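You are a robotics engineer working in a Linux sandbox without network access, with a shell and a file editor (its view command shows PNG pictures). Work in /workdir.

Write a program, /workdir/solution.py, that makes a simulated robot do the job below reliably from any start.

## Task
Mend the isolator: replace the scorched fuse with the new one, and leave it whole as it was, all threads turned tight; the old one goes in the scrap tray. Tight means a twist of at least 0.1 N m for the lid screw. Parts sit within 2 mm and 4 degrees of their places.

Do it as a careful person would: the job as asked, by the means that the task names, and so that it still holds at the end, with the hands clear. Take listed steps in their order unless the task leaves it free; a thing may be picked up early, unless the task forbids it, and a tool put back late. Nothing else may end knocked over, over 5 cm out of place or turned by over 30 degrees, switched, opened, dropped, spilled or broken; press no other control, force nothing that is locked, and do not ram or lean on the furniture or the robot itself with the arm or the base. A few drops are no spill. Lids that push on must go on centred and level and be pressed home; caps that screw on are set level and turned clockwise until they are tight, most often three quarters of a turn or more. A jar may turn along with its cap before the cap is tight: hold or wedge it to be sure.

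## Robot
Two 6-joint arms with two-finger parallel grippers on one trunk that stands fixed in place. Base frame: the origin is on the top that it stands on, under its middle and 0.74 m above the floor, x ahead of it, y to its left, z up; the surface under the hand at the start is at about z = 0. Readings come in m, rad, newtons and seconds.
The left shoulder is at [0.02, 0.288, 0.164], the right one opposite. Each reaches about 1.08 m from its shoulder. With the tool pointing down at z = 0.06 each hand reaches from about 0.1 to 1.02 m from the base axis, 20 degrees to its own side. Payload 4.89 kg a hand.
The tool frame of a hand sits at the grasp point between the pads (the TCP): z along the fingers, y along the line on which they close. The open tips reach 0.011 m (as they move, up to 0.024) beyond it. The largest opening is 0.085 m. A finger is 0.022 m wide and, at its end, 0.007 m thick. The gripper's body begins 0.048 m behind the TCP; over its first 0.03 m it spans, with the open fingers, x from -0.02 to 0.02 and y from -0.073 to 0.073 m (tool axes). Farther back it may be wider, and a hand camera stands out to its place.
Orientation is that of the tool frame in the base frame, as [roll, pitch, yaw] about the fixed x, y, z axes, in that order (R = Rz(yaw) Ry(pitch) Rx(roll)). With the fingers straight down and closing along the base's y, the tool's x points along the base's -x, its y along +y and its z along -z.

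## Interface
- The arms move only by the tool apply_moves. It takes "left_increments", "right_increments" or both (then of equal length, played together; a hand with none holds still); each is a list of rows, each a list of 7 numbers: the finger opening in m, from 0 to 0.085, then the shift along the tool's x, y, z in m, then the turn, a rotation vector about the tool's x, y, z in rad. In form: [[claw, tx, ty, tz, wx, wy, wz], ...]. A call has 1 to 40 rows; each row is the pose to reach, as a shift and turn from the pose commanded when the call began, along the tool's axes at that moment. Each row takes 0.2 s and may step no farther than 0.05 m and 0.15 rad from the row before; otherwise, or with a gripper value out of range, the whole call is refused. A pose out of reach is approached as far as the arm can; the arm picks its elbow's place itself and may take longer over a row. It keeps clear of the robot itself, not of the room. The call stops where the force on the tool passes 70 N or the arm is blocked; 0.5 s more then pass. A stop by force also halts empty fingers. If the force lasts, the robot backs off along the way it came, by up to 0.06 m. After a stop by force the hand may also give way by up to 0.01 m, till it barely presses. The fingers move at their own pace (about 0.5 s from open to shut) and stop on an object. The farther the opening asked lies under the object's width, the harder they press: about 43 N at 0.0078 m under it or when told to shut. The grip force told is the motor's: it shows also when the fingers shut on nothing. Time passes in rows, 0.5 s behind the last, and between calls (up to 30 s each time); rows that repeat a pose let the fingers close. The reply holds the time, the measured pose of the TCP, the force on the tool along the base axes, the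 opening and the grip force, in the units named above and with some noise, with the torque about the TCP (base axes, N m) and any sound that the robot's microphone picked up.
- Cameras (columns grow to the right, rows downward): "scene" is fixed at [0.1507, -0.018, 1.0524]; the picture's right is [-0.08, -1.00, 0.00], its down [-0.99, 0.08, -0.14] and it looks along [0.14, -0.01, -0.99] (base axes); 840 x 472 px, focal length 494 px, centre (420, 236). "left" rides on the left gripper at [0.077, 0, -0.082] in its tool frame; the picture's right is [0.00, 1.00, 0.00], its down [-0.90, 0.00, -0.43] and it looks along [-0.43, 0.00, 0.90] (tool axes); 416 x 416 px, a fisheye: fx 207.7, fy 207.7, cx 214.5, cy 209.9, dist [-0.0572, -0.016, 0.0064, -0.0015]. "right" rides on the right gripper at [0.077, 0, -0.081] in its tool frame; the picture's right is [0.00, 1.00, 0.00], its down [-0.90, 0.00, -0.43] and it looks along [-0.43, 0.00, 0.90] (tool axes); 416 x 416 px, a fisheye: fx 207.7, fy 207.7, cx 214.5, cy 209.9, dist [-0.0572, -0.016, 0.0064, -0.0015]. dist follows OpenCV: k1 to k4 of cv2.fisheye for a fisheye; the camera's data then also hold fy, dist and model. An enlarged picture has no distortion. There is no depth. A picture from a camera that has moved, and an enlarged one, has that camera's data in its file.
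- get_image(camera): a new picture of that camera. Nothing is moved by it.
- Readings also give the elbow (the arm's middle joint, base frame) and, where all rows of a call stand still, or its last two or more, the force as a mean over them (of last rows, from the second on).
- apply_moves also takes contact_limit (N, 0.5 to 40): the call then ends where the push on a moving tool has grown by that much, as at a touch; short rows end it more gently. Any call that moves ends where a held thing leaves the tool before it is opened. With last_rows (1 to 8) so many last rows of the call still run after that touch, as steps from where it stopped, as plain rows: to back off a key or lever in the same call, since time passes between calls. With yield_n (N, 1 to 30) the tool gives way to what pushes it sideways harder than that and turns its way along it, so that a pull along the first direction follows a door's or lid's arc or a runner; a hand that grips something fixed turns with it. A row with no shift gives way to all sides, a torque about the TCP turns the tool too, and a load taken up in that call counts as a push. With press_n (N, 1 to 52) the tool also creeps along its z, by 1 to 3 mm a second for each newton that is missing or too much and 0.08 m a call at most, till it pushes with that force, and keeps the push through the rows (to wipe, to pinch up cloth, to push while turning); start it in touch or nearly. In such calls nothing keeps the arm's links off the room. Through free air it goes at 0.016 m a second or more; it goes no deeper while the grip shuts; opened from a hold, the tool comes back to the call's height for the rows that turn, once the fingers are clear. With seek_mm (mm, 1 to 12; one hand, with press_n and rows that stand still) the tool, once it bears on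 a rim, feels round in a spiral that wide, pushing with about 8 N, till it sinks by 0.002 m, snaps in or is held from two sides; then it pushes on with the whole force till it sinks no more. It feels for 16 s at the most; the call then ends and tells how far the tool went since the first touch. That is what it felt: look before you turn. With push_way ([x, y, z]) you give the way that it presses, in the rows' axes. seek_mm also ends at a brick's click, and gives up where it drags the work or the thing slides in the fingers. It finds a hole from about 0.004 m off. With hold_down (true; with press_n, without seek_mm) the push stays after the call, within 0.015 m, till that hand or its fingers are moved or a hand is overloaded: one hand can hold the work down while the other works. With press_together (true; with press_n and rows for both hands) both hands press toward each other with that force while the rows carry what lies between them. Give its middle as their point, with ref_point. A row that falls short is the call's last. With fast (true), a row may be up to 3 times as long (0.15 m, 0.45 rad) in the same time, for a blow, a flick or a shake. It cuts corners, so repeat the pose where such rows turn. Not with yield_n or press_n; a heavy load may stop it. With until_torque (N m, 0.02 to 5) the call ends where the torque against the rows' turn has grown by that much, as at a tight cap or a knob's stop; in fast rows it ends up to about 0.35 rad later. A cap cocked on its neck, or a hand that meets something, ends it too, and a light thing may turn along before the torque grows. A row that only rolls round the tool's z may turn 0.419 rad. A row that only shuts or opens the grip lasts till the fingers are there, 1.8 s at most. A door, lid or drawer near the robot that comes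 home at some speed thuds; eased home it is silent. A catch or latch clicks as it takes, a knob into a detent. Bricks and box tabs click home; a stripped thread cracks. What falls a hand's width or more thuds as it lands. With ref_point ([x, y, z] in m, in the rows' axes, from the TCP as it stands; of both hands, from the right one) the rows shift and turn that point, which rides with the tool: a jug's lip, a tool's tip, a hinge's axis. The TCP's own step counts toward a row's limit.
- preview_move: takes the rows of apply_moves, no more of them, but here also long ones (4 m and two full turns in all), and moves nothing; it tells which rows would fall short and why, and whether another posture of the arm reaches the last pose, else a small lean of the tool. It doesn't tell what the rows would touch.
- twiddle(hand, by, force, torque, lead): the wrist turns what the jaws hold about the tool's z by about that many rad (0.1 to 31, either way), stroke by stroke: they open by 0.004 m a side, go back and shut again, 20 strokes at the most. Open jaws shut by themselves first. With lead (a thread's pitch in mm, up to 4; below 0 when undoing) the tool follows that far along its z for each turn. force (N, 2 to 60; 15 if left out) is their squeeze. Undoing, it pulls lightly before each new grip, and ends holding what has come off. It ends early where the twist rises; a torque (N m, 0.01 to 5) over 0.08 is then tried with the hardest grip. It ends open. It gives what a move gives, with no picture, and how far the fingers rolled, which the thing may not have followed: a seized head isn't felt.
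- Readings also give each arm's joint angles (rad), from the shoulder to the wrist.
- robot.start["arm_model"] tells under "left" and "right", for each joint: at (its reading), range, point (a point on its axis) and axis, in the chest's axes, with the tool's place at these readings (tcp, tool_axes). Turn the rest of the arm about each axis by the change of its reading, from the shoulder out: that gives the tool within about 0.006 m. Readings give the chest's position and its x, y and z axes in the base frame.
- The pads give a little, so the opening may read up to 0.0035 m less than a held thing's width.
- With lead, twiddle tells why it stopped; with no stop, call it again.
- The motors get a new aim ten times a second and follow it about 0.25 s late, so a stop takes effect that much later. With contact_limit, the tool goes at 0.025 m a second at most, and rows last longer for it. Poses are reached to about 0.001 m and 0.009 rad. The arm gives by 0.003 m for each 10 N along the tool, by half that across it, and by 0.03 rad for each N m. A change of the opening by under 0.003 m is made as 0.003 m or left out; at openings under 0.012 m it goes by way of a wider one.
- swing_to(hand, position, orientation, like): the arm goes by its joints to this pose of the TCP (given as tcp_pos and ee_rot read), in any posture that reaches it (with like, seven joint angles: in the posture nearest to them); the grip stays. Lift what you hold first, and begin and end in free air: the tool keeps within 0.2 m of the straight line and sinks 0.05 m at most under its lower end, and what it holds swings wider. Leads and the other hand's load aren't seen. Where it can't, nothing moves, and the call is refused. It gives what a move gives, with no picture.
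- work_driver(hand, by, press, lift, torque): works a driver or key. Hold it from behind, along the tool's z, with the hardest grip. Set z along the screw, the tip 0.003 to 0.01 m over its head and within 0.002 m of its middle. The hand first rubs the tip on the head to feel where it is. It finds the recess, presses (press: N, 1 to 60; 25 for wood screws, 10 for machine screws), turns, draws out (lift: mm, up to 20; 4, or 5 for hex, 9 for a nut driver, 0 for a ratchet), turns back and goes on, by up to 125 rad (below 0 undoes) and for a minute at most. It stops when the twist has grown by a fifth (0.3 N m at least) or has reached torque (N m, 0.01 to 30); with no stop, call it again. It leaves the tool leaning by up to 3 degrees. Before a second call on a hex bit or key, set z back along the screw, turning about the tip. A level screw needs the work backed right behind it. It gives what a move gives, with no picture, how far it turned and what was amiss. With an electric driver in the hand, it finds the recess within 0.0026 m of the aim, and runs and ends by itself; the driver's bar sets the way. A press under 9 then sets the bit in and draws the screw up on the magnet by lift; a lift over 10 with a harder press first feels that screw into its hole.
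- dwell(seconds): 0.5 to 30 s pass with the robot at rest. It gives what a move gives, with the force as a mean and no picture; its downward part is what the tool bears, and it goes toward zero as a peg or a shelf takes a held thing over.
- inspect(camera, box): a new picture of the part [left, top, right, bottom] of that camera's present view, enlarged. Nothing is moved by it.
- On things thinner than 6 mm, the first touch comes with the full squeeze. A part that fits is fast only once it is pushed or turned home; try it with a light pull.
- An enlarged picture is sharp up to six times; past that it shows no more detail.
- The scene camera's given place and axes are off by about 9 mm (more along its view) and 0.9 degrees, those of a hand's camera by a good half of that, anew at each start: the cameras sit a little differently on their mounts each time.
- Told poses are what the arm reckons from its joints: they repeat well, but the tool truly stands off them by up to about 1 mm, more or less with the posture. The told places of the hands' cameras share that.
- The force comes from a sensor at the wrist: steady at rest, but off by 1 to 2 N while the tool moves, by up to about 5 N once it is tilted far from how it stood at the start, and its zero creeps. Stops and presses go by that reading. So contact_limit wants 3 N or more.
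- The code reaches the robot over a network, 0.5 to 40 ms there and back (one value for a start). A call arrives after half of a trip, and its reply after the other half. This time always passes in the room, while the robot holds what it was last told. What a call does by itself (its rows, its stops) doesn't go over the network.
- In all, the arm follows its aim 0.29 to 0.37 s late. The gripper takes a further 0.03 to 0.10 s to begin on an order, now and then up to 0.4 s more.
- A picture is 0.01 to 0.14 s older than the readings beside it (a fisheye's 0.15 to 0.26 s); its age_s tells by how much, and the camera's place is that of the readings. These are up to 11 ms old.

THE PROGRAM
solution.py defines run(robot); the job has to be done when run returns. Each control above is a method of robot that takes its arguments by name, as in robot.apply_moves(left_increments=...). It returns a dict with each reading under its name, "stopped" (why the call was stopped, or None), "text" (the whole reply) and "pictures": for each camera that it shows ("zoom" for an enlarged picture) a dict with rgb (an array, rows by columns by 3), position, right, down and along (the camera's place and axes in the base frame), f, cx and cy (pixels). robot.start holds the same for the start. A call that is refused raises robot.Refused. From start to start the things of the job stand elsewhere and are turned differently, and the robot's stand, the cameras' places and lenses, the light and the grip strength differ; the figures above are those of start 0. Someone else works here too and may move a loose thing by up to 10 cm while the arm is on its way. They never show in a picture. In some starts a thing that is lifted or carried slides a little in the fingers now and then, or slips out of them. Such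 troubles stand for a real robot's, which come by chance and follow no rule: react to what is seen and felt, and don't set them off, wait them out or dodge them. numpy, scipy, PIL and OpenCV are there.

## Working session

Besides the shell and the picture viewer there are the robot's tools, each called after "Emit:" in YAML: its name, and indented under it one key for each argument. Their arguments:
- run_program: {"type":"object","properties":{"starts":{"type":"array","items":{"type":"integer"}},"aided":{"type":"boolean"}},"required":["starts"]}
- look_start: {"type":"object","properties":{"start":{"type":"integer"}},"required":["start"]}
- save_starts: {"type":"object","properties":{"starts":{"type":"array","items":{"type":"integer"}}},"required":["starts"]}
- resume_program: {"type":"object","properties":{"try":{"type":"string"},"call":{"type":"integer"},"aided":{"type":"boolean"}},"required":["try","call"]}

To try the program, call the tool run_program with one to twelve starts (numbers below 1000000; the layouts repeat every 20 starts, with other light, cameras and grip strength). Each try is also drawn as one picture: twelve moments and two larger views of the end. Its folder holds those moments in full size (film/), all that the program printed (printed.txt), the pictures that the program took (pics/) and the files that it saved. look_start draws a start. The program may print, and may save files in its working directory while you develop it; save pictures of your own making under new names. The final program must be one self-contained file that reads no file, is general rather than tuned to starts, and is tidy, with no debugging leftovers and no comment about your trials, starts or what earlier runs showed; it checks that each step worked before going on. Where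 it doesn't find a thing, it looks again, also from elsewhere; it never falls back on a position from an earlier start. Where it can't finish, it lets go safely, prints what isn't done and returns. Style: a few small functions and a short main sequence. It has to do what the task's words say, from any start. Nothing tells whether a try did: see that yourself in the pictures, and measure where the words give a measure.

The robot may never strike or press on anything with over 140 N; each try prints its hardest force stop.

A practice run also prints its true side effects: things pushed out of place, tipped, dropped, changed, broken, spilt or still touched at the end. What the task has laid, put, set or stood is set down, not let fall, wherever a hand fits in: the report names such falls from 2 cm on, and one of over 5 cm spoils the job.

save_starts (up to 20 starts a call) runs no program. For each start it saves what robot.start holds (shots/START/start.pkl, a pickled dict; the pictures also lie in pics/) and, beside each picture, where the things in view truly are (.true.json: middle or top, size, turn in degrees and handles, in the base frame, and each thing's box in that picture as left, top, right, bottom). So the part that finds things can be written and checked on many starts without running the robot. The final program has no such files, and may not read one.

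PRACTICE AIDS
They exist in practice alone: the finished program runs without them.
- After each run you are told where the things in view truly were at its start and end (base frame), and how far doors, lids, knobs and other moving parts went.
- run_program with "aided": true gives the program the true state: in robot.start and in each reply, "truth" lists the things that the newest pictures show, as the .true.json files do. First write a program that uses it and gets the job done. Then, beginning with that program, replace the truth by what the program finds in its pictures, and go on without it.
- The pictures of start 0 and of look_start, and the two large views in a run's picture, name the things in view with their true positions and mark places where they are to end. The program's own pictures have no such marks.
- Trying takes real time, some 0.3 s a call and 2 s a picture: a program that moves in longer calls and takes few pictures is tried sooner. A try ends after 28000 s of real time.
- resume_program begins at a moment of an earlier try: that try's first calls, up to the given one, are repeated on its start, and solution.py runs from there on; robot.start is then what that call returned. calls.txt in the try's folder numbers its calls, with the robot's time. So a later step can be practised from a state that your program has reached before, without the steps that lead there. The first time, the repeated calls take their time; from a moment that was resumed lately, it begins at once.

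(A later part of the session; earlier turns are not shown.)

Emit:
run_program:
  starts: [5050,3230,3083,406,411,504]
  aided: true

```text
start 5050: the program ran to its end; ended at 2886 s after 3658 calls; force stops 0; side effects: wj lid is still touched; picture: runs/062_start5050/film.png
truly, at the start (base frame, m): isolator middle [0.231, -0.092, 0.026], turned -71.0 degrees; isolator lid middle [0.237, -0.09, 0.059], turned -71.0 degrees; new fuse middle [0.446, -0.255, 0.011], turned -97.0 degrees; lid screw middle [0.208, -0.007, 0.049], turned -71.0 degrees; lid screw middle [0.266, -0.173, 0.049], turned -71.0 degrees; orange service plug middle [0.253, -0.135, 0.057], turned -71.0 degrees; scrap top [0.32, 0.135, 0.004], turned -88.0 degrees; leaflet middle [0.652, -0.007, 0.133], turned -87.0 degrees; fuse rest middle [0.35, -0.305, 0.009], turned -87.0 degrees; electric cross screwdriver middle [0.238, -0.466, 0.159], turned -109.0 degrees; way bar (green end pushed in: it drives in; red: o middle [0.234, -0.464, 0.108], slid to 0.005 (shut -0.005, open 0.005); screw stand middle [0.265, -0.305, 0.009], turned -92.0 degrees; electric cross screwdriver shaft middle [0.239, -0.466, 0.055], turned to -0.0 degrees (shut 0.0, open 360.0); tool block middle [0.239, -0.466, 0.035], turned -109.0 degrees; scrap tray middle [0.32, 0.135, 0.011], turned -88.0 degrees; return tags bin middle [0.695, 0.41, 0.04], turned -88.0 degrees
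truly, at the end (base frame, m): isolator middle [0.228, -0.094, 0.026], turned -70.0 degrees; yellow fuse guard middle [0.224, -0.064, 0.037], turned -70.0 degrees; isolator lid middle [0.238, -0.089, 0.077], turned -71.0 degrees; new fuse middle [0.446, -0.255, 0.011], turned -97.0 degrees; lid screw middle [0.208, -0.004, 0.068], turned 35.0 degrees; lid screw middle [0.266, -0.173, 0.067], turned -21.0 degrees; orange service plug middle [0.369, -0.071, 0.027], turned -71.0 degrees; scrap top [0.32, 0.135, 0.004], turned -88.0 degrees; screw stand middle [0.265, -0.305, 0.009], turned -92.0 degrees; scrap tray middle [0.32, 0.135, 0.011], turned -88.0 degrees; fuse rest middle [0.35, -0.305, 0.009], turned -87.0 degrees; way bar (green end pushed in: it drives in; red: o middle [0.246, -0.466, 0.108], slid to -0.005 (shut -0.005, open 0.005); electric cross screwdriver middle [0.243, -0.464, 0.159], turned -109.0 degrees; tool block middle [0.239, -0.465, 0.035], turned -109.0 degrees; leaflet middle [0.652, -0.007, 0.133], turned -87.0 degrees
truly, parts that move: way bar (green end pushed in: it drives in; red: o slides from -5 (shut) to 5 (open) mm: 5 at the start, -5 to 5 on the way, -5 at the end; electric cross screwdriver shaft turns from 0 (shut) to 360 (open) degrees: -0 at the start, -0 to 5876.4 on the way, 5876.4 at the end
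['== end'] [] == end

start 3230: the program ran to its end; ended at 1495 s after 1671 calls; force stops 0; side effects: wj lid is still touched; picture: runs/062_start3230/film.png
truly, at the start (base frame, m): isolator middle [0.231, -0.092, 0.026], turned -71.0 degrees; isolator lid middle [0.237, -0.09, 0.059], turned -71.0 degrees; new fuse middle [0.446, -0.255, 0.011], turned -97.0 degrees; lid screw middle [0.208, -0.007, 0.049], turned -71.0 degrees; lid screw middle [0.266, -0.173, 0.049], turned -71.0 degrees; orange service plug middle [0.253, -0.135, 0.057], turned -71.0 degrees; scrap top [0.32, 0.135, 0.004], turned -88.0 degrees; leaflet middle [0.652, -0.007, 0.133], turned -87.0 degrees; fuse rest middle [0.35, -0.305, 0.009], turned -87.0 degrees; electric cross screwdriver middle [0.238, -0.466, 0.159], turned -109.0 degrees; way bar (green end pushed in: it drives in; red: o middle [0.234, -0.464, 0.108], slid to 0.005 (shut -0.005, open 0.005); screw stand middle [0.265, -0.305, 0.009], turned -92.0 degrees; electric cross screwdriver shaft middle [0.239, -0.466, 0.055], turned to -0.0 degrees (shut 0.0, open 360.0); tool block middle [0.239, -0.466, 0.035], turned -109.0 degrees; scrap tray middle [0.32, 0.135, 0.011], turned -88.0 degrees; return tags bin middle [0.695, 0.41, 0.04], turned -88.0 degrees
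truly, at the end (base frame, m): isolator middle [0.229, -0.093, 0.026], turned -71.0 degrees; isolator lid middle [0.235, -0.089, 0.077], turned -71.0 degrees; new fuse middle [0.446, -0.255, 0.011], turned -97.0 degrees; lid screw middle [0.206, -0.007, 0.067], turned 101.0 degrees; lid screw middle [0.264, -0.174, 0.067], turned -73.0 degrees; orange service plug middle [0.37, -0.07, 0.027], turned -71.0 degrees; scrap top [0.32, 0.135, 0.004], turned -88.0 degrees; scrap tray middle [0.32, 0.135, 0.011], turned -88.0 degrees; screw stand middle [0.265, -0.305, 0.009], turned -92.0 degrees; fuse rest middle [0.35, -0.305, 0.009], turned -87.0 degrees; way bar (green end pushed in: it drives in; red: o middle [0.243, -0.466, 0.109], slid to -0.005 (shut -0.005, open 0.005); electric cross screwdriver shaft middle [0.239, -0.465, 0.055], turned to 6503.5 degrees (shut 0.0, open 360.0); electric cross screwdriver middle [0.239, -0.462, 0.159], turned -109.0 degrees; tool block middle [0.239, -0.466, 0.035], turned -109.0 degrees; leaflet middle [0.652, -0.007, 0.133], turned -87.0 degrees
truly, parts that move: way bar (green end pushed in: it drives in; red: o slides from -5 (shut) to 5 (open) mm: 5 at the start, -5 to 5 on the way, -5 at the end; electric cross screwdriver shaft turns from 0 (shut) to 360 (open) degrees: -0 at the start, -0 to 6503.5 on the way, 6503.5 at the end
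['== end'] [] == end

start 3083: the program ran to its end; ended at 1887 s after 2206 calls; force stops 0; side effects: wj lid is still touched; picture: runs/062_start3083/film.png
truly, at the start (base frame, m): isolator middle [0.307, -0.067, 0.026], turned -79.0 degrees; isolator lid middle [0.314, -0.066, 0.059], turned -79.0 degrees; new fuse middle [0.447, -0.357, 0.011], turned 90.0 degrees; lid screw middle [0.33, -0.152, 0.049], turned -79.0 degrees; orange service plug middle [0.323, -0.113, 0.057], turned -79.0 degrees; scrap top [0.37, 0.185, 0.004], turned -88.0 degrees; return tags bin middle [0.745, 0.46, 0.04], turned -88.0 degrees; leaflet middle [0.663, 0.014, 0.133], turned -93.0 degrees; fuse rest middle [0.4, -0.255, 0.009], turned -87.0 degrees; scrap tray middle [0.37, 0.185, 0.011], turned -88.0 degrees; electric cross screwdriver middle [0.29, -0.429, 0.159], turned -119.0 degrees; way bar (green end pushed in: it drives in; red: o middle [0.286, -0.427, 0.108], slid to 0.005 (shut -0.005, open 0.005); screw stand middle [0.315, -0.255, 0.009], turned -92.0 degrees
truly, at the end (base frame, m): isolator middle [0.301, -0.071, 0.026], turned -82.0 degrees; isolator lid middle [0.314, -0.065, 0.077], turned -79.0 degrees; lid screw middle [0.298, 0.021, 0.067], turned -99.0 degrees; lid screw middle [0.332, -0.152, 0.067], turned 89.0 degrees; orange service plug middle [0.451, -0.069, 0.027], turned -79.0 degrees; scrap top [0.37, 0.185, 0.004], turned -88.0 degrees; screw stand middle [0.315, -0.255, 0.009], turned -92.0 degrees; fuse rest middle [0.4, -0.255, 0.009], turned -87.0 degrees; scrap tray middle [0.37, 0.185, 0.011], turned -88.0 degrees; leaflet middle [0.663, 0.014, 0.133], turned -93.0 degrees; tool block middle [0.291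, -0.429, 0.035], turned -119.0 degrees
truly, parts that move: way bar (green end pushed in: it drives in; red: o slides from -5 (shut) to 5 (open) mm: 5 at the start, -5 to 5 on the way, -5 at the end; electric cross screwdriver shaft turns from 0 (shut) to 360 (open) degrees: -0 at the start, -99.4 to 5777.1 on the way, 5777.1 at the end
['== end'] [] == end

start 406: the program ran to its end; ended at 2737 s after 3309 calls; force stops 1, the hardest at 70 N; side effects: wj lid is still touched; picture: runs/062_start406/film.png
truly, at the start (base frame, m): isolator middle [0.153, -0.144, 0.026], turned -102.0 degrees; isolator lid middle [0.16, -0.145, 0.059], turned -102.0 degrees; new fuse middle [0.385, -0.212, 0.011], turned -149.0 degrees; lid screw middle [0.179, -0.059, 0.049], turned -102.0 degrees; orange service plug middle [0.149, -0.192, 0.057], turned -102.0 degrees; scrap top [0.27, 0.085, 0.004], turned -88.0 degrees; electric cross screwdriver middle [0.31, -0.48, 0.159], turned -72.0 degrees; way bar (green end pushed in: it drives in; red: o middle [0.306, -0.481, 0.108], slid to 0.005 (shut -0.005, open 0.005); leaflet middle [0.594, -0.16, 0.133], turned -91.0 degrees; electric cross screwdriver shaft middle [0.311, -0.48, 0.055], turned to -0.0 degrees (shut 0.0, open 360.0); tool block middle [0.311, -0.48, 0.035], turned -72.0 degrees; fuse rest middle [0.3, -0.355, 0.009], turned -87.0 degrees; screw stand middle [0.215, -0.355, 0.009], turned -92.0 degrees; scrap tray middle [0.27, 0.085, 0.011], turned -88.0 degrees
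truly, at the end (base frame, m): isolator middle [0.153, -0.145, 0.026], turned -103.0 degrees; isolator lid middle [0.159, -0.145, 0.077], turned -102.0 degrees; new fuse middle [0.385, -0.212, 0.011], turned -149.0 degrees; lid screw middle [0.179, -0.06, 0.068], turned -92.0 degrees; lid screw middle [0.154, -0.23, 0.07], turned 164.0 degrees; orange service plug middle [0.288, -0.189, 0.027], turned 60.0 degrees; scrap top [0.27, 0.085, 0.004], turned -88.0 degrees; screw stand middle [0.215, -0.355, 0.009], turned -92.0 degrees; scrap tray middle [0.27, 0.085, 0.011], turned -88.0 degrees; fuse rest middle [0.3, -0.355, 0.009], turned -87.0 degrees; electric cross screwdriver shaft middle [0.311, -0.481, 0.055], turned to 5896.3 degrees (shut 0.0, open 360.0); electric cross screwdriver middle [0.313, -0.48, 0.159], turned -72.0 degrees; tool block middle [0.311, -0.48, 0.035], turned -72.0 degrees; leaflet middle [0.594, -0.16, 0.133], turned -91.0 degrees; return tags bin middle [0.645, 0.36, 0.04], turned -88.0 degrees
truly, parts that move: way bar (green end pushed in: it drives in; red: o slides from -5 (shut) to 5 (open) mm: 5 at the start, -5 to 5 on the way, -5 at the end; electric cross screwdriver shaft turns from 0 (shut) to 360 (open) degrees: -0 at the start, -0 to 5896.3 on the way, 5896.3 at the end
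['== end'] ['mishap 48 94 something slipped out of the fingers', 'tight -0.015 [ 0.2873 -0.1702  0.17  ]', 'tight 0.005 [ 0.2873 -0.1702  0.17  ]', 'HIT 222 '] == end

start 411: the program ran to its end; ended at 2185 s after 2535 calls; force stops 0; side effects: wj lid is still touched; picture: runs/062_start411/film.png
truly, at the start (base frame, m): isolator middle [0.238, -0.105, 0.026], turned -59.0 degrees; isolator lid middle [0.244, -0.102, 0.059], turned -59.0 degrees; new fuse middle [0.448, -0.35, 0.011], turned 66.0 degrees; lid screw middle [0.199, -0.026, 0.049], turned -59.0 degrees; lid screw middle [0.288, -0.177, 0.049], turned -59.0 degrees; orange service plug middle [0.268, -0.143, 0.057], turned -59.0 degrees; scrap top [0.32, 0.135, 0.004], turned -88.0 degrees; leaflet middle [0.629, -0.151, 0.133], turned -99.0 degrees; electric cross screwdriver middle [0.27, -0.485, 0.159], turned -91.0 degrees; scrap tray middle [0.32, 0.135, 0.011], turned -88.0 degrees; way bar (green end pushed in: it drives in; red: o middle [0.266, -0.485, 0.108], slid to 0.005 (shut -0.005, open 0.005)
truly, at the end (base frame, m): isolator middle [0.235, -0.106, 0.026], turned -59.0 degrees; yellow fuse guard middle [0.225, -0.077, 0.037], turned -59.0 degrees; isolator lid middle [0.244, -0.102, 0.077], turned -59.0 degrees; new fuse middle [0.448, -0.35, 0.011], turned 66.0 degrees; lid screw middle [0.197, -0.025, 0.067], turned -127.0 degrees; lid screw middle [0.287, -0.177, 0.067], turned -166.0 degrees; orange service plug middle [0.37, -0.05, 0.027], turned -59.0 degrees; scrap top [0.32, 0.135, 0.004], turned -88.0 degrees; screw stand middle [0.265, -0.305, 0.009], turned -92.0 degrees; scrap tray middle [0.32, 0.135, 0.011], turned -88.0 degrees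; fuse rest middle [0.35, -0.305, 0.009], turned -87.0 degrees; leaflet middle [0.629, -0.151, 0.133], turned -99.0 degrees; way bar (green end pushed in: it drives in; red: o middle [0.277, -0.483, 0.108], slid to -0.005 (shut -0.005, open 0.005); electric cross screwdriver middle [0.273, -0.482, 0.159], turned -91.0 degrees; tool block middle [0.271, -0.484, 0.035], turned -91.0 degrees
truly, parts that move: way bar (green end pushed in: it drives in; red: o slides from -5 (shut) to 5 (open) mm: 5 at the start, -5 to 5 on the way, -5 at the end; electric cross screwdriver shaft turns from 0 (shut) to 360 (open) degrees: -0 at the start, -0 to 6050.3 on the way, 6050.3 at the end
['== end'] [] == end

start 504: the program ran to its end; ended at 1868 s after 2215 calls; force stops 0; side effects: wj lid is still touched; picture: runs/062_start504/film.png
truly, at the start (base frame, m): isolator middle [0.17, -0.165, 0.026], turned -103.0 degrees; isolator lid middle [0.176, -0.167, 0.059], turned -103.0 degrees; new fuse middle [0.373, -0.278, 0.011], turned -36.0 degrees; lid screw middle [0.195, -0.081, 0.049], turned -103.0 degrees; lid screw middle [0.157, -0.252, 0.049], turned -103.0 degrees; orange service plug middle [0.166, -0.213, 0.057], turned -103.0 degrees; scrap top [0.32, 0.085, 0.004], turned -88.0 degrees; leaflet middle [0.615, -0.08, 0.133], turned -93.0 degrees; electric cross screwdriver middle [0.205, -0.509, 0.159], turned -89.0 degrees; scrap tray middle [0.32, 0.085, 0.011], turned -88.0 degrees; way bar (green end pushed in: it drives in; red: o middle [0.2, -0.509, 0.108], slid to 0.005 (shut -0.005, open 0.005); fuse rest middle [0.35, -0.355, 0.009], turned -87.0 degrees; electric cross screwdriver shaft middle [0.206, -0.509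, 0.055], turned to -0.0 degrees (shut 0.0, open 360.0); tool block middle [0.206, -0.509, 0.035], turned -89.0 degrees; screw stand middle [0.265, -0.355, 0.009], turned -92.0 degrees
truly, at the end (base frame, m): isolator middle [0.169, -0.167, 0.036], turned -102.0 degrees; isolator lid middle [0.176, -0.167, 0.081], turned -102.0 degrees; new fuse middle [0.373, -0.278, 0.011], turned -36.0 degrees; lid screw middle [0.194, -0.081, 0.072], turned 60.0 degrees; lid screw middle [0.157, -0.252, 0.07], turned 146.0 degrees; orange service plug middle [0.31, -0.168, 0.027], turned -102.0 degrees; scrap top [0.32, 0.085, 0.004], turned -88.0 degrees; screw stand middle [0.265, -0.355, 0.009], turned -92.0 degrees; scrap tray middle [0.32, 0.085, 0.011], turned -88.0 degrees; fuse rest middle [0.35, -0.355, 0.009], turned -87.0 degrees; tool block middle [0.205, -0.509, 0.035], turned -89.0 degrees; electric cross screwdriver middle [0.203, -0.511, 0.159], turned -90.0 degrees; leaflet middle [0.615, -0.08, 0.133], turned -93.0 degrees
truly, parts that move: way bar (green end pushed in: it drives in; red: o slides from -5 (shut) to 5 (open) mm: 5 at the start, -5 to 5 on the way, -5 at the end; electric cross screwdriver shaft turns from 0 (shut) to 360 (open) degrees: -0 at the start, -0 to 6494.3 on the way, 6494.3 at the end
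['== end'] [] == end
```

```bash
cd /workdir/dev; cp final_058.py ../solution.py; grep -c "@@" ../runs/062_*/out.txt; grep -h -E "@@ . BAD|HIT|noenter|Error|Failed" ../runs/062_*/out.txt | tr -s ' ' | cut -c1-300 | head -30
```

```text
../runs/062_start3083/out.txt:40
../runs/062_start3230/out.txt:40
../runs/062_start406/out.txt:40
../runs/062_start411/out.txt:40
../runs/062_start504/out.txt:40
../runs/062_start5050/out.txt:40
@@ C BAD [-0.1 -0.9 10. ] [(-1, -2, 6, 1), (0, 0, 5, 3)] | [ 0.8 -0.4 4.8] [0.6 1.1 0. ] [ 0.01 -0.07 -0.03] [(4, 2, 6, 28), (-1, 0, 0, 0)] True | [ 0.8 -0.4 4.8] [0.6 1.1 0. ] [ 0.01 -0.07 -0.03] [(4, 2, 6, 28), (-1, 0, 0, 0)]
@@ noenter
@@ D BAD [0.8 0.4 9.5] [(0, -1, 6, 6), (0, 0, 6, 6)] | [1.1 0.4 5.2] [1.1 1.3 0.3] [-0.02 0.04 0. ] [(0, -1, 2, 9), (0, 0, 3, 13)] False | [1.1 0.4 5.2] [1.1 1.3 0.3] [-0.02 0.04 0. ] [(0, -1, 2, 9), (0, 0, 3, 13)]
@@ A BAD [-0.8 -0.6 10.1] [(-1, -3, 4, 10), (-6, 3, 13, 2)] | [-1.1 -0.5 8.9] [ 0.8 -0.3 -1.5] [ 0.08 0.12 -0.02] [(-2, -3, 3, 11), (-7, 3, 11, 2)] True | [-1.1 -0.5 8.9] [ 0.8 -0.3 -1.5] [ 0.08 0.12 -0.02] [(-2, -3, 3, 11), (-7, 3, 11, 2)]
@@ noenter
@@ noenter
@@ noenter
@@ noenter
@@ noenter
@@ C BAD [-1.1 -2.1 9.4] [(-2, -4, 5, 1), (1, -2, 6, 1)] | [-0.7 -1.3 6.1] [0.5 0.1 0.4] [0.01 0.05 0.01] [(-1, -3, 3, 14), (1, -1, 2, 0)] True | [-0.7 -1.3 6.1] [0.5 0.1 0.4] [0.01 0.05 0.01] [(-1, -3, 3, 14), (1, -1, 2, 0)]
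@@ noenter
@@ noenter
@@ noenter
@@ C BAD [-0.3 -1.6 9.7] [(-2, -3, 6, 4), (2, -1, 5, 0)] | [-0.4 -1.3 6.1] [ 0.6 1.1 -0.1] [-0.13 0.08 -0.03] [(-1, -3, 3, 10), (1, -1, 2, 0)] True | [-0.4 -1.3 6.1] [ 0.6 1.1 -0.1] [-0.13 0.08 -0.03] [(-1, -3, 3, 10), (1, -1, 2, 0)]
@@ D BAD [-1.2 -1.8 9.9] [(-2, -4, 5, 1), (1, -2, 6, 0)] | [-1.6 -2. 5.6] [1.3 0.4 0.3] [ 0.02 0.01 -0.02] [(-2, -4, 2, 1), (1, -2, 1, 1)] False | [-1.6 -2. 5.6] [1.3 0.4 0.3] [ 0.02 0.01 -0.02] [(-2, -4, 2, 1), (1, -2, 1, 1)]
@@ noenter
@@ noenter
@@ noenter
@@ noenter
@@ A BAD [ 1.3 -0.3 10.5] [(1, 0, 7, 1), (1, 1, 6, 3)] | [2.1 2.3 6.5] [ 2.5 4.9 -1.4] [ 0.17 -0.17 0.43] [(0, 0, 3, 6), (5, 6, 4, 7)] True | [2.1 2.3 6.5] [ 2.5 4.9 -1.4] [ 0.17 -0.17 0.43] [(0, 0, 3, 6), (5, 6, 4, 7)]
@@ C BAD [ 0.7 -0.5 9.6] [(-1, -2, 7, 1), (-1, -2, 5, 1)] | [-0.6 -0.6 2.5] [0.3 0. 1.2] [0.12 0.03 0.07] [(-1, -2, 0, 0), (-2, 2, 1, 12)] True | [-0.6 -0.6 2.5] [0.3 0. 1.2] [0.12 0.03 0.07] [(-1, -2, 0, 0), (-2, 2, 1, 12)]
@@ D BAD [ 0.6 -0.2 9.9] [(-1, -1, 10, 3), (-2, -1, 8, 4)] | [ 0.4 -0.5 3.3] [ 0.8 -1.6 0.9] [ 0.28 0.01 -0.12] [(-1, -1, 4, 12), (-2, -1, 1, 4)] False | [ 0.4 -0.5 3.3] [ 0.8 -1.6 0.9] [ 0.28 0.01 -0.12] [(-1, -1, 4, 11), (-3, -1, 0, 0)]
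@@ A BAD [ 1.3 0.2 10.4] [(0, -1, 10, 1), (-2, -1, 7, 4)] | [1.5 0.3 5.5] [ 0.7 -1.2 0.3] [ 0.18 0. -0.09] [(0, -1, 10, 1), (-2, -1, 3, 9)] True | [1.5 0.3 5.5] [ 0.7 -1.2 0.3] [ 0.18 0. -0.09] [(0, -1, 10, 1), (-2, -1, 3, 9)]
@@ noenter
@@ noenter
@@ noenter
@@ noenter
@@ noenter
 raise Failed('something slipped out of the fingers')
<run_path>.Failed: something slipped out of the fingers
```

```bash
cd /workdir/dev; cmp final_058.py ../solution.py && echo "solution is final_058"; for f in ../runs/062_*/out.txt; do echo -n "$(basename $(dirname $f)) "; grep "@@" $f | awk '{ if ($2=="noenter") printf "- "; else printf "%s%s ", $2, ($3=="BAD"?"!":"")}'; echo; done; for s in 5050 3230 411; do grep -h "@@ [A-D]" ../runs/062_start$s/out.txt | head -9 | tr -s ' ' | sed 's/, /,/g' | cut -c1-250; echo; done
```

```text
solution is final_058
062_start3083 A B C D A B C! D A - C D A B C D A B C D! A B C D A! - - - - - C! - - - C! D! - - - - 
062_start3230 A! B C D A B C D A B C D A B C! D A B C D A B C D A B C D! A! B C - A - C D A - - - 
062_start406 A B C D! A B! C! D A! B! C D! A! - C! - - - - - - - - - - - - - - - - - - - - - - - - - 
062_start411 A B C D A B! C D A B! - - - - - - - B! C! - - B C! D A B! - D A B C - - - - - - - - - 
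062_start504 A B C D A B C D - B C D A B C D A! - - D! - - - D! - - - D! A! B! - - A - C D! A - C D 
062_start5050 A B C D A! - - - - - - - - - - - - - - - - - - - - - - - - - - - - - - - - - - - 
@@ A ok [ 0.1 -1. 10.1] [(1,1,6,0),(0,0,6,0)] | [ 0. -0.7 2.7] [-1.4 -0.7 -0.2] [ 0.11 -0.01 0.1 ] [(0,1,0,0),(0,1,0,0)] True | [ 0.2 -0.6 -0.1] [-3.5 -0.1 4.8] [0.12 0.21 0.24] [(0,1,0,0),(0,1,0,0)]
@@ B ok [-0.4 -0.1 9.8] [(0,1,6,0),(0,1,6,0)] | [-0.6 0.1 -0. ] [-0.5 -3.2 4. ] [0.24 0.04 0.16] [(0,1,0,0),(0,1,0,0)] False | [-0.5 0.3 -0.2] [-1.3 -0.8 6.6] [-0.45 -0.07 0.26] [(0,1,0,0),(0,1,0,0)]
@@ C ok [ 0.3 -1. 9.9] [(0,1,6,0),(0,0,5,0)] | [-0.1 -0.7 -0.1] [-1.7 0.7 5.6] [-0.51 -0.05 -0.02] [(0,1,0,0),(0,0,0,0)] False | [-0.4 -0.4 -0.1] [-1.7 1.2 6.5] [-0.53 -0.11 -0.05] [(0,1,0,0),(0,0,0,0)]
@@ D ok [ 0.5 -0.2 10.1] [(0,0,7,0),(0,0,6,0)] | [ 0.2 -0.3 2.6] [-0.5 0.2 0.1] [-0.04 0.01 0. ] [(-1,1,0,0),(-1,1,0,0)] False | [-0.4 -0.4 -0.1] [-2.5 -1. 9.5] [-0.54 0. -0.16] [(-1,1,0,0),(-1,1,0,0)]
@@ A BAD [-0.2 -1.1 9.9] [(0,1,6,4),(-2,0,6,0)] | [ 0.7 -1.2 5.6] [ 0.9 -0.3 -0.4] [ 0.23 -0.03 -0.09] [(5,0,2,5),(-1,0,2,1)] True | [ 0.7 -1.2 5.6] [ 0.9 -0.3 -0.4] [ 0.23 -0.03 -0.09] [(5,0,2,5),(-1,0,2,1)]

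@@ A BAD [ 1.3 -0.3 10.5] [(1,0,7,1),(1,1,6,3)] | [2.1 2.3 6.5] [ 2.5 4.9 -1.4] [ 0.17 -0.17 0.43] [(0,0,3,6),(5,6,4,7)] True | [2.1 2.3 6.5] [ 2.5 4.9 -1.4] [ 0.17 -0.17 0.43] [(0,0,3,6),(5,6,4,7)]
@@ B ok [ 0.4 -0.5 9.6] [(1,-2,6,0),(-1,-1,5,1)] | [0.6 0.5 3.3] [-1.5 -2.7 6.9] [0.09 0.19 0. ] [(1,-1,0,0),(-1,2,2,6)] False | [0.6 0.4 3.1] [-2.4 -2.3 9.9] [ 0.04 0.12 -0.09] [(1,-1,0,0),(0,2,2,7)]
@@ C ok [ 1.2 -0.9 14.2] [(3,-1,16,6),(-1,-1,0,0)] | [-0.1 -0.7 1.1] [ 2.2 -2.2 12.2] [-0.5 -0.13 -0.17] [(1,-1,0,0),(-1,-1,0,0)] False | [-0.1 -0.7 1.1] [ 3.3 -0.9 6.2] [-0.4 -0.14 -0.2 ] [(1,-1,0,0),(-1,-1,0,0)]
@@ D ok [-0.9 -0.6 10.1] [(0,-1,7,1),(-1,-1,5,1)] | [ 0. -0.3 1.4] [ 1.9 -0.5 0.4] [ 0.13 -0.04 -0.1 ] [(0,-1,0,0),(-1,-1,0,0)] False | [-0.3 -0.6 -0.5] [-0.8 -0.5 8.5] [-0.38 -0.06 -0.24] [(0,-1,0,0),(-1,-1,0,0)]
@@ A ok [0.5 0.1 9.9] [(0,-2,7,1),(-1,-1,5,1)] | [ 0.7 -0.3 2.9] [-0.4 -0.1 -0.7] [-0.02 -0.01 -0.02] [(0,-2,0,0),(-1,-1,0,0)] True | [ 0.2 -0.4 -0.1] [-4.5 -3.1 5.8] [-0.33 0.11 -0.04] [(0,-2,0,0),(-1,-1,0,0)]
@@ B ok [-0.5 1.1 9.8] [(-1,-1,7,1),(-2,-1,5,1)] | [-0.2 0.3 1.6] [-2.4 -5.8 7.9] [-0.29 -0.19 0.02] [(-1,-2,0,0),(-1,-1,0,0)] False | [-0.2 0.1 1.4] [-0.6 -5.6 5. ] [0.18 0.25 0.24] [(-1,-2,0,0),(-1,-1,0,0)]
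@@ C ok [ 0.7 -0.7 10. ] [(0,-2,6,0),(-1,-2,6,1)] | [ 0.1 -1. 2.1] [-0.9 -0.5 0.6] [0.18 0. 0.07] [(-1,-1,0,0),(-1,-1,0,0)] True | [-0.4 -0.3 -0.2] [-1.3 -1. 6.4] [0.25 0.29 0.02] [(-1,-1,0,0),(-1,-1,0,0)]
@@ D ok [ 0.2 -1.4 9.9] [(-1,-2,7,0),(-1,-1,6,0)] | [-0.1 -1.4 0.6] [-0.1 0. -1.1] [0.1 0.03 0.02] [(-1,-2,0,0),(-1,-1,0,0)] False | [-0.3 -1.1 -0.4] [-2.9 -0.3 8.7] [-0.48 -0.12 -0.18] [(-1,-2,0,0),(-1,-1,0,0)]
@@ A ok [ 0.8 -0.4 9.6] [(-1,-1,7,1),(-1,0,6,1)] | [ 0.4 -0.8 3.5] [ 0.1 -0.4 -1. ] [0.1 0.05 0. ] [(-1,-2,0,0),(-2,-1,0,0)] True | [-0.6 -1.1 -0.4] [-4.8 -5.5 5.9] [0.48 0.27 0.12] [(-1,-2,0,0),(-2,-1,0,0)]

@@ A ok [ 0.4 1.3 10.2] [(0,1,6,1),(0,1,6,1)] | [ 0.3 -0.2 2.1] [-0.3 -0.3 -1.6] [-0.01 0.04 0.04] [(0,0,0,0),(0,1,0,0)] True | [ 0.3 0.1 -0.1] [-1.9 -2.3 5.2] [0.22 0.12 0.15] [(0,0,0,0),(0,1,0,0)]
@@ B ok [-0.8 0.4 9.4] [(0,0,6,0),(1,1,5,0)] | [-0.6 -0.3 0.4] [-1.9 -2.3 5.8] [ 0.18 -0.05 0.01] [(0,0,0,0),(0,0,0,0)] False | [-0.5 -0.3 0.4] [-1.8 -2.2 6. ] [ 0.2 -0.03 0.04] [(0,0,0,0),(0,0,0,0)]
@@ C ok [-0.5 -1.1 9.9] [(0,-1,7,1),(0,0,5,1)] | [ 0.1 -1.6 0.7] [-1. -1. 3.6] [-0.21 -0.3 -0.01] [(0,-1,0,0),(0,0,0,0)] False | [ 0.6 -1.4 -0.4] [-2.3 -1.9 6. ] [-0.13 -0.31 0.01] [(0,-1,0,0),(0,0,0,0)]
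@@ D ok [-0.3 0.8 10.1] [(-1,0,7,1),(0,0,5,1)] | [-0.7 -0.2 2.1] [ 2.4 -2.9 0.5] [ 0.24 0.08 -0.03] [(0,-1,0,0),(0,0,0,0)] False | [-0.2 -0.5 -0. ] [-2. -2.2 8.6] [-0.22 -0.19 -0.18] [(0,-1,0,0),(0,0,0,0)]
@@ A ok [-1.1 0.6 9.7] [(0,0,7,1),(0,0,5,1)] | [-0.4 0.1 1.1] [ 0.4 -2.4 -1. ] [0.22 0.12 0.06] [(-1,-1,0,0),(0,0,0,0)] True | [-0.3 0.1 0.9] [-2.2 -6.8 7.2] [-0.23 -0.28 0.07] [(-1,-1,0,0),(0,0,0,0)]
@@ B BAD [0.4 1. 9.9] [(0,0,9,1),(0,0,4,1)] | [1. 1.1 3.3] [-2. -2.7 5.5] [ 0.24 -0.13 -0.28] [(2,3,6,34),(0,0,0,0)] False | [1. 1.1 3.3] [-2. -2.7 5.5] [ 0.24 -0.13 -0.28] [(2,3,6,34),(0,0,0,0)]
@@ C ok [-0.3 -0.7 9.8] [(-1,-1,5,1),(-1,0,5,1)] | [-0.3 -1.2 0.4] [-1.9 -3.1 2.7] [0.52 0.34 0.31] [(-1,-1,0,0),(0,0,0,0)] False | [-0.3 -1.1 0.4] [-4.3 -2.6 5.5] [0.12 0.08 0.25] [(-1,-1,0,0),(0,0,0,0)]
@@ D ok [-0.7 -0.5 9.8] [(-2,-1,6,0),(0,0,6,0)] | [-1. -0.9 0.8] [ 0.2 -1.4 -0.2] [ 0. -0.07 0.04] [(-2,-1,0,0),(0,0,0,0)] False | [-1.1 -0.9 -0.1] [-2.6 -2.5 6.6] [-0.23 -0.39 -0.19] [(-2,-1,0,0),(0,0,0,0)]
@@ A ok [-0. 0.9 9.9] [(-1,0,6,2),(0,0,5,0)] | [-0.5 0.4 3.4] [-1. -1.6 -0.1] [ 0.14 -0.05 0.01] [(-2,-1,0,0),(0,0,0,0)] True | [-0.6 0. 2.9] [-5.4 -6.2 6.5] [ 0.04 -0.16 0.09] [(-2,-1,0,0),(0,0,0,0)]
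```

```bash
cd /workdir/dev && sed -n 1,190p src/c_vision.py; cat util.py | head -40; ls -la ../runs/062_*/log.pkl
```

```text
# ---------------------------------------------------------------- seeing

# For each colour, the mix of red, green and blue that falls where a patch of it ends.
CONTRAST = {'orange': (1, -1, 0), 'red': (1, -1, 0), 'yellow': (0.5, 0.5, -1), 'blue': (-0.5, -0.5, 1),
            'pale': (1, 0, 0), 'dark': (0.5, -1, 0), 'other': (1, -1.5, 0.5), 'black': (-0.2, -0.2, -0.6),
            'green': (-1, 1.5, -0.5)}
GRID = np.stack(np.meshgrid(np.arange(-0.05, 0.8, 0.005), np.arange(-0.75, 0.6, 0.005), 0., indexing='ij'), -1)[:, :, 0]


def ramp(value, low, high):
    return np.clip((value - low) / (high - low), 0, 1)


def sample(image, pixels, outside=0.):
    flat = pixels.reshape(-1, 2).astype(np.float32)
    flat = np.pad(flat, ((0, 1024 - len(flat) % 1024), (0, 0))).reshape(-1, 1024, 2)
    values = cv2.remap(image, flat, None, cv2.INTER_LINEAR, borderValue=outside)
    return values.ravel()[:pixels.size // 2].reshape(pixels.shape[:-1])


def camera_pose(data):
    return np.vstack([np.c_[data['right'], data['down'], data['along'], data['position']], [0, 0, 0, 1]])


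def project(lens, points):
    """Pixels of points given in the camera's frame."""
    x, y, z = np.moveaxis(points, -1, 0)
    scale = 1 / np.maximum(z, 0.01)
    if lens.get('model') == 'fisheye':
        radius = np.hypot(x, y) + 1e-9
        angle = np.arctan2(radius, z)
        scale = angle * np.polyval([*lens['dist'][::-1], 1], angle ** 2) / radius
    return np.stack([lens['f'] * x * scale + lens['cx'], lens.get('fy', lens['f']) * y * scale + lens['cy']], -1)


class Picture:
    """A hand camera's picture, placed by the hand's pose and the camera's measured mounting error."""

    def __init__(self, data, hand_pose, gap, mount):
        self.data = data
        self.rgb = cv2.GaussianBlur(data['rgb'].astype(np.float32), (0, 0), 0.7)
        self.told = camera_pose(data)
        self.to_camera = inv(self.told @ mount)
        self.clear = np.zeros(self.rgb.shape[:2], np.float32)
        self.clear[3:-3, 3:-3] = 1
        for sign in (1, -1):
            finger = cuboid(both(0.012), both(0.005, sign * (gap / 2 + 0.005)), (-0.03, 0.026 - 1.8 * gap ** 2))
            knuckle = cuboid(both(0.016), both(0.0165, sign * (gap / 2 + 0.0185)), (-0.06, -0.012))
            self.cover(carry(hand_pose, finger))
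            self.cover(carry(hand_pose, knuckle))
        self.cover(carry(hand_pose, cuboid((-0.1, 0.02), both(0.075), (-0.065, -0.035))))

    def cover(self, points):
        cv2.fillConvexPoly(self.clear, cv2.convexHull(self.project(points).astype(np.int32)), 0)

    def project(self, points):
        return project(self.data, carry(self.to_camera, points))

    @cached_property
    def colours(self):
        """How much each pixel is of each colour, from 0 to 1."""
        red, green, blue = np.moveaxis(np.log(self.rgb + 8), -1, 0)
        warm, cool, light = red - green, blue - green, np.log(self.rgb.max(axis=2) + 8)
        mat = ramp(-warm, 0.17, 0.3) * ramp(-cool, -0.1, 0.03)
        on_mat = mat > 0.5
        light -= np.median(light[on_mat]) if on_mat.mean() > 0.05 else np.log(135)
        tint = red - blue - (np.median((red - blue)[on_mat]) if on_mat.mean() > 0.05 else -0.3)
        sunny = ramp(-np.abs(warm - 0.07), -0.28, -0.16)
        grey = ramp(-np.hypot(warm, cool), -0.3, -0.15)
        return {'green': mat, 'other': 1 - mat,
                'orange': ramp(warm, 0.17, 0.3) * ramp(-cool, 0.08, 0.2),
                'red': ramp(warm, 0.45, 0.7) * ramp(cool, -0.35, -0.2),
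                'yellow': sunny * ramp(-cool, 0.25, 0.45),
                'cream': sunny * ramp(-cool, 0.06, 0.2),
                'blue': ramp(cool, 0.12, 0.3) * ramp(-warm, 0, 0.15),
                'pale': grey * ramp(light, -0.05, 0.2),
                'dark': grey * ramp(-light, -0.25, -0.05) * ramp(light, -1.2, -0.9),
                'black': ramp(-light, 0.5, 0.8),
                'white': grey * ramp(light, 0.2, 0.55),
                'lime': ramp(-warm, 0.3, 0.5) * ramp(-cool, 0.3, 0.42),
                'brown': ramp(-np.abs(tint - 0.57), -0.27, -0.15) * ramp(-light, -0.4, -0.2) * (1 - mat)}

    def likeness(self, colour, points, unseen=0.4):
        image = self.colours[colour] * self.clear + unseen * (1 - self.clear)
        return sample(image.astype(np.float32), self.project(points), unseen)

    def flattened(self, pose, half):
        """The brightness over a square that lies round the origin of a pose."""
        steps = np.arange(-half, half, 0.0001)
        return sample(self.rgb[..., 0], self.project(carry(pose, np.stack(np.meshgrid(steps, steps, 0.), -1)[:, :, 0])))

    def pixels_per_metre(self, point):
        return self.data['f'] / norm(carry(self.to_camera, point))


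def placed(poses, points):
    return points @ poses[:, :3, :3].transpose(0, 2, 1) + poses[:, None, :3, 3]


def search(picture, part, poses):
    """Score many poses of a part at once: its colours have to be where it is, and to end round its outline."""
    score = np.ones(len(poses))
    for colour, points in part.spots:
        score *= 0.1 + 0.9 * picture.likeness(colour, placed(poses, points)).mean(axis=1)
    ring = placed(poses, part.ring)
    far = ((ring - ring.mean(axis=1, keepdims=True)) * (ring - picture.told[:3, 3]))[..., :2].sum(axis=2) > 0
    ring[..., 2] += np.where(far, part.rise, -part.rise)
    return score ** (1 / len(part.spots)) * (1 - picture.likeness(part.marks[0][0], ring).mean(axis=1))


def lattice(centre, span, step, yaws, heights=(0,)):
    """Level poses round a centre pose."""
    offsets = np.arange(-round(span / step), round(span / step) + 1) * step
    places = np.stack(np.meshgrid(offsets, offsets, heights), -1).reshape(-1, 3) + centre[:3, 3]
    return spread(places, [at(yaw=yaw) @ centre for yaw in yaws])


def spread(places, turns):
    poses = np.tile(np.array(turns), (len(places), 1, 1))
    poses[:, :3, 3] = np.repeat(places, len(turns), axis=0)
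    return poses


def best_of(pictures, part, poses):
    """The pose that suits the pictures best, and its best score in any one of them."""
    chunks = np.array_split(poses, len(poses) // 20000 + 1)
    scores = np.array([np.concatenate([search(picture, part, chunk) for chunk in chunks]) for picture in pictures])
    best = (scores.mean(axis=0) + scores.max(axis=0)).argmax()
    return poses[best], scores[:, best].max()


def detect(pictures, part, height):
    """The likeliest level pose of a part anywhere on the mat, and its score."""
    colour, points = part.marks[-1]
    key, circle, found = points.mean(axis=0), post(1, [0])[::2], []
    for picture in pictures:
        places = GRID.reshape(-1, 3) + UP * (height + key[2])
        places = places[picture.likeness(colour, places[:, None] + 0.002 * circle, 0).mean(axis=1) > 0.4]
        surround = places[:, None] + (norm(part.half[:2]) + 0.03) * circle
        places = places[picture.likeness('green', surround).mean(axis=1) > 0.3]
        if len(places):
            poses = spread(places, [at(yaw=yaw) for yaw in np.arange(0, part.period, np.pi / 24)]) @ at(*-key)
            poses = lattice(best_of([picture], part, poses)[0], 0.02, 0.005, np.radians(np.arange(-16, 17, 4)))
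            found.append(lattice(best_of([picture], part, poses)[0], 0.006, 0.002, np.radians(np.arange(-4, 5, 2))))
    return best_of(pictures, part, np.concatenate(found)) if found else (None, 0.)


def outlines(picture, patches, pose):
    """For each convex patch: its colour, and the visible points of its outline with their normals in the picture."""
    hulls = [picture.project(carry(pose, points)).astype(np.float32) for _, points in patches]
    for index, (colour, points) in enumerate(patches):
        order = cv2.convexHull(hulls[index], returnPoints=False).ravel()
        corners = hulls[index][np.r_[order, order[0]]]
        length = np.r_[0, np.cumsum(norm(np.diff(corners, axis=0), axis=1))]
        marks = np.linspace(0, length[-1], int(np.clip(length[-1] / 5, 16, 120)), endpoint=False) + 0.5
        rim = np.stack([np.interp(marks, length, axis) for axis in points[np.r_[order, order[0]]].T], 1)
        along = np.diff(corners, axis=0)[np.minimum(np.searchsorted(length, marks) - 1, len(order) - 1)]
        normals = along[:, ::-1] * [1, -1] / (norm(along, axis=1, keepdims=True) + 1e-9)
        free = picture.clear.copy()
        for other, (tint, _) in enumerate(patches):
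            if other > index or (other < index and tint == colour):
                cv2.fillConvexPoly(free, cv2.convexHull(hulls[other].round().astype(np.int32)), 0)
        seen = sample(free, picture.project(carry(pose, rim)) + 2 * normals) > 0.99
        if colour in CONTRAST:
            yield colour, rim[seen], normals[seen]


def edges(picture, patches, pose, reach):
    """Outline points, normals, and where along each normal the picture has the edge (nan: nowhere within reach)."""
    steps = np.arange(-round(2 * reach) - 2, round(2 * reach) + 3) / 2
    found = [(np.zeros((0, 3)), np.zeros((0, 2)), np.zeros(0))]
    for colour, rim, normals in outlines(picture, patches, pose):
        if not len(rim):
            continue
        pixels = picture.project(carry(pose, rim))
        across = pixels[:, None] + steps[:, None] * normals[:, None]
        profile = sample(picture.rgb @ np.float32(CONTRAST[colour]), across, np.nan)
        fall = np.nan_to_num(profile[:, :-2] - profile[:, 2:])
        peaks = (fall[:, 1:-1] >= fall[:, :-2]) & (fall[:, 1:-1] > fall[:, 2:])
        best = np.argmax(peaks * fall[:, 1:-1] * np.exp(-0.7 * (steps[2:-2] / reach) ** 2), axis=1)
        before, peak, after = (fall[np.arange(len(best)), best + k] for k in range(3))
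        offset = steps[2:-2][best] + 0.25 * (before - after) / np.minimum(before - 2 * peak + after, -1e-6)
        offset[(peak < 2.5) | ~peaks[np.arange(len(best)), best]] = np.nan
        found.append((rim, normals, (pixels * normals).sum(1) + offset))
    return [np.concatenate(column) for column in zip(*found)]


def misfit(picture, pose, rim, normals, goal):
import glob,pickle,sys
src=''.join(open(f).read() for f in sorted(glob.glob('/workdir/dev/src/*.py')))
src='\n'.join(l for l in src.split('\n') if '#DEV' not in l)
exec(compile(src,'core','exec'))
PARTS={p.name:p for p in list(globals().values()) if isinstance(p,Part)}
np.set_printoptions(precision=4, suppress=True, linewidth=200)
def load(run):
    L=pickle.load(open(glob.glob(f'/workdir/runs/{run}/log.pkl')[0],'rb'))
    for e in L:
        if 'pic' in e: e['pic']['rgb']=cv2.imdecode(np.frombuffer(e['pic']['rgb'],np.uint8),1)
    return L
def truths(L):
    T={}
    for e in L:
        for t in e.get('truth') or []: T[t['name']]=t
    return T
def tpose(t,z=0): return at(*t['centre'][:2],z,np.radians(t['yaw']))
def ortho(pic,pose,z,hx,hy,res=0.00025,grid=0.01):
    xs,ys=np.arange(-hx,hx,res),np.arange(hy,-hy,-res); X,Y=np.meshgrid(xs,ys)
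    u=pic.project(carry(pose,np.dstack([X,Y,np.full_like(X,z)]))).astype(np.float32)
    im=cv2.remap(pic.data['rgb'],u,None,cv2.INTER_LINEAR)
    if grid:
        for g in np.arange(-0.3,0.3,grid):
            c=(255,0,255) if abs(g/0.05-round(g/0.05))<1e-3 else (0,255,255)
            for h in np.arange(-0.3,0.3,grid):
                cv2.circle(im,(int(round((g+hx)/res)),int(round((hy-h)/res))),2 if abs(h)<1e-6 else 1,c,-1)
    return im
def show(ims,cols=4,out='/tmp/a.png'):
    h=max(i.shape[0] for i in ims); w=max(i.shape[1] for i in ims); rows=-(-len(ims)//cols)
    W=np.zeros((rows*h,cols*w,3),np.uint8)
    for k,i in enumerate(ims): W[k//cols*h:k//cols*h+i.shape[0],k%cols*w:k%cols*w+i.shape[1]]=i
    cv2.imwrite(out,W[...,::-1])
def PIC(e,mount=np.eye(4)): return Picture(e['pic'],e['pose'],e['gap'],mount)
def draw(pic,patches,pose,k=2,reach=2.5):
    im=cv2.resize(pic.data['rgb'],None,fx=k,fy=k,interpolation=cv2.INTER_CUBIC)
    m=cv2.resize(pic.clear,None,fx=k,fy=k)<0.5; im[m]=im[m]*0.7+np.array([0,0,70])
    if pose is None: return im
    rim,n,g=edges(pic,patches,pose,reach)
    if not len(rim): return im
    err=misfit(pic,pose,rim,n,g); tol=max(1.2,0.0006*pic.pixels_per_metre(pose[:3,3]))
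-rw-r--r-- 1 agent agent 155653803 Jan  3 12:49 ../runs/062_start3083/log.pkl
-rw-r--r-- 1 agent agent 146966449 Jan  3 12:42 ../runs/062_start3230/log.pkl
-rw-r--r-- 1 agent agent 253919411 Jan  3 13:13 ../runs/062_start406/log.pkl
-rw-r--r-- 1 agent agent 214781496 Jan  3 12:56 ../runs/062_start411/log.pkl
-rw-r--r-- 1 agent agent 154373999 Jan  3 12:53 ../runs/062_start504/log.pkl
-rw-r--r-- 1 agent agent 280375664 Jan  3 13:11 ../runs/062_start5050/log.pkl
```

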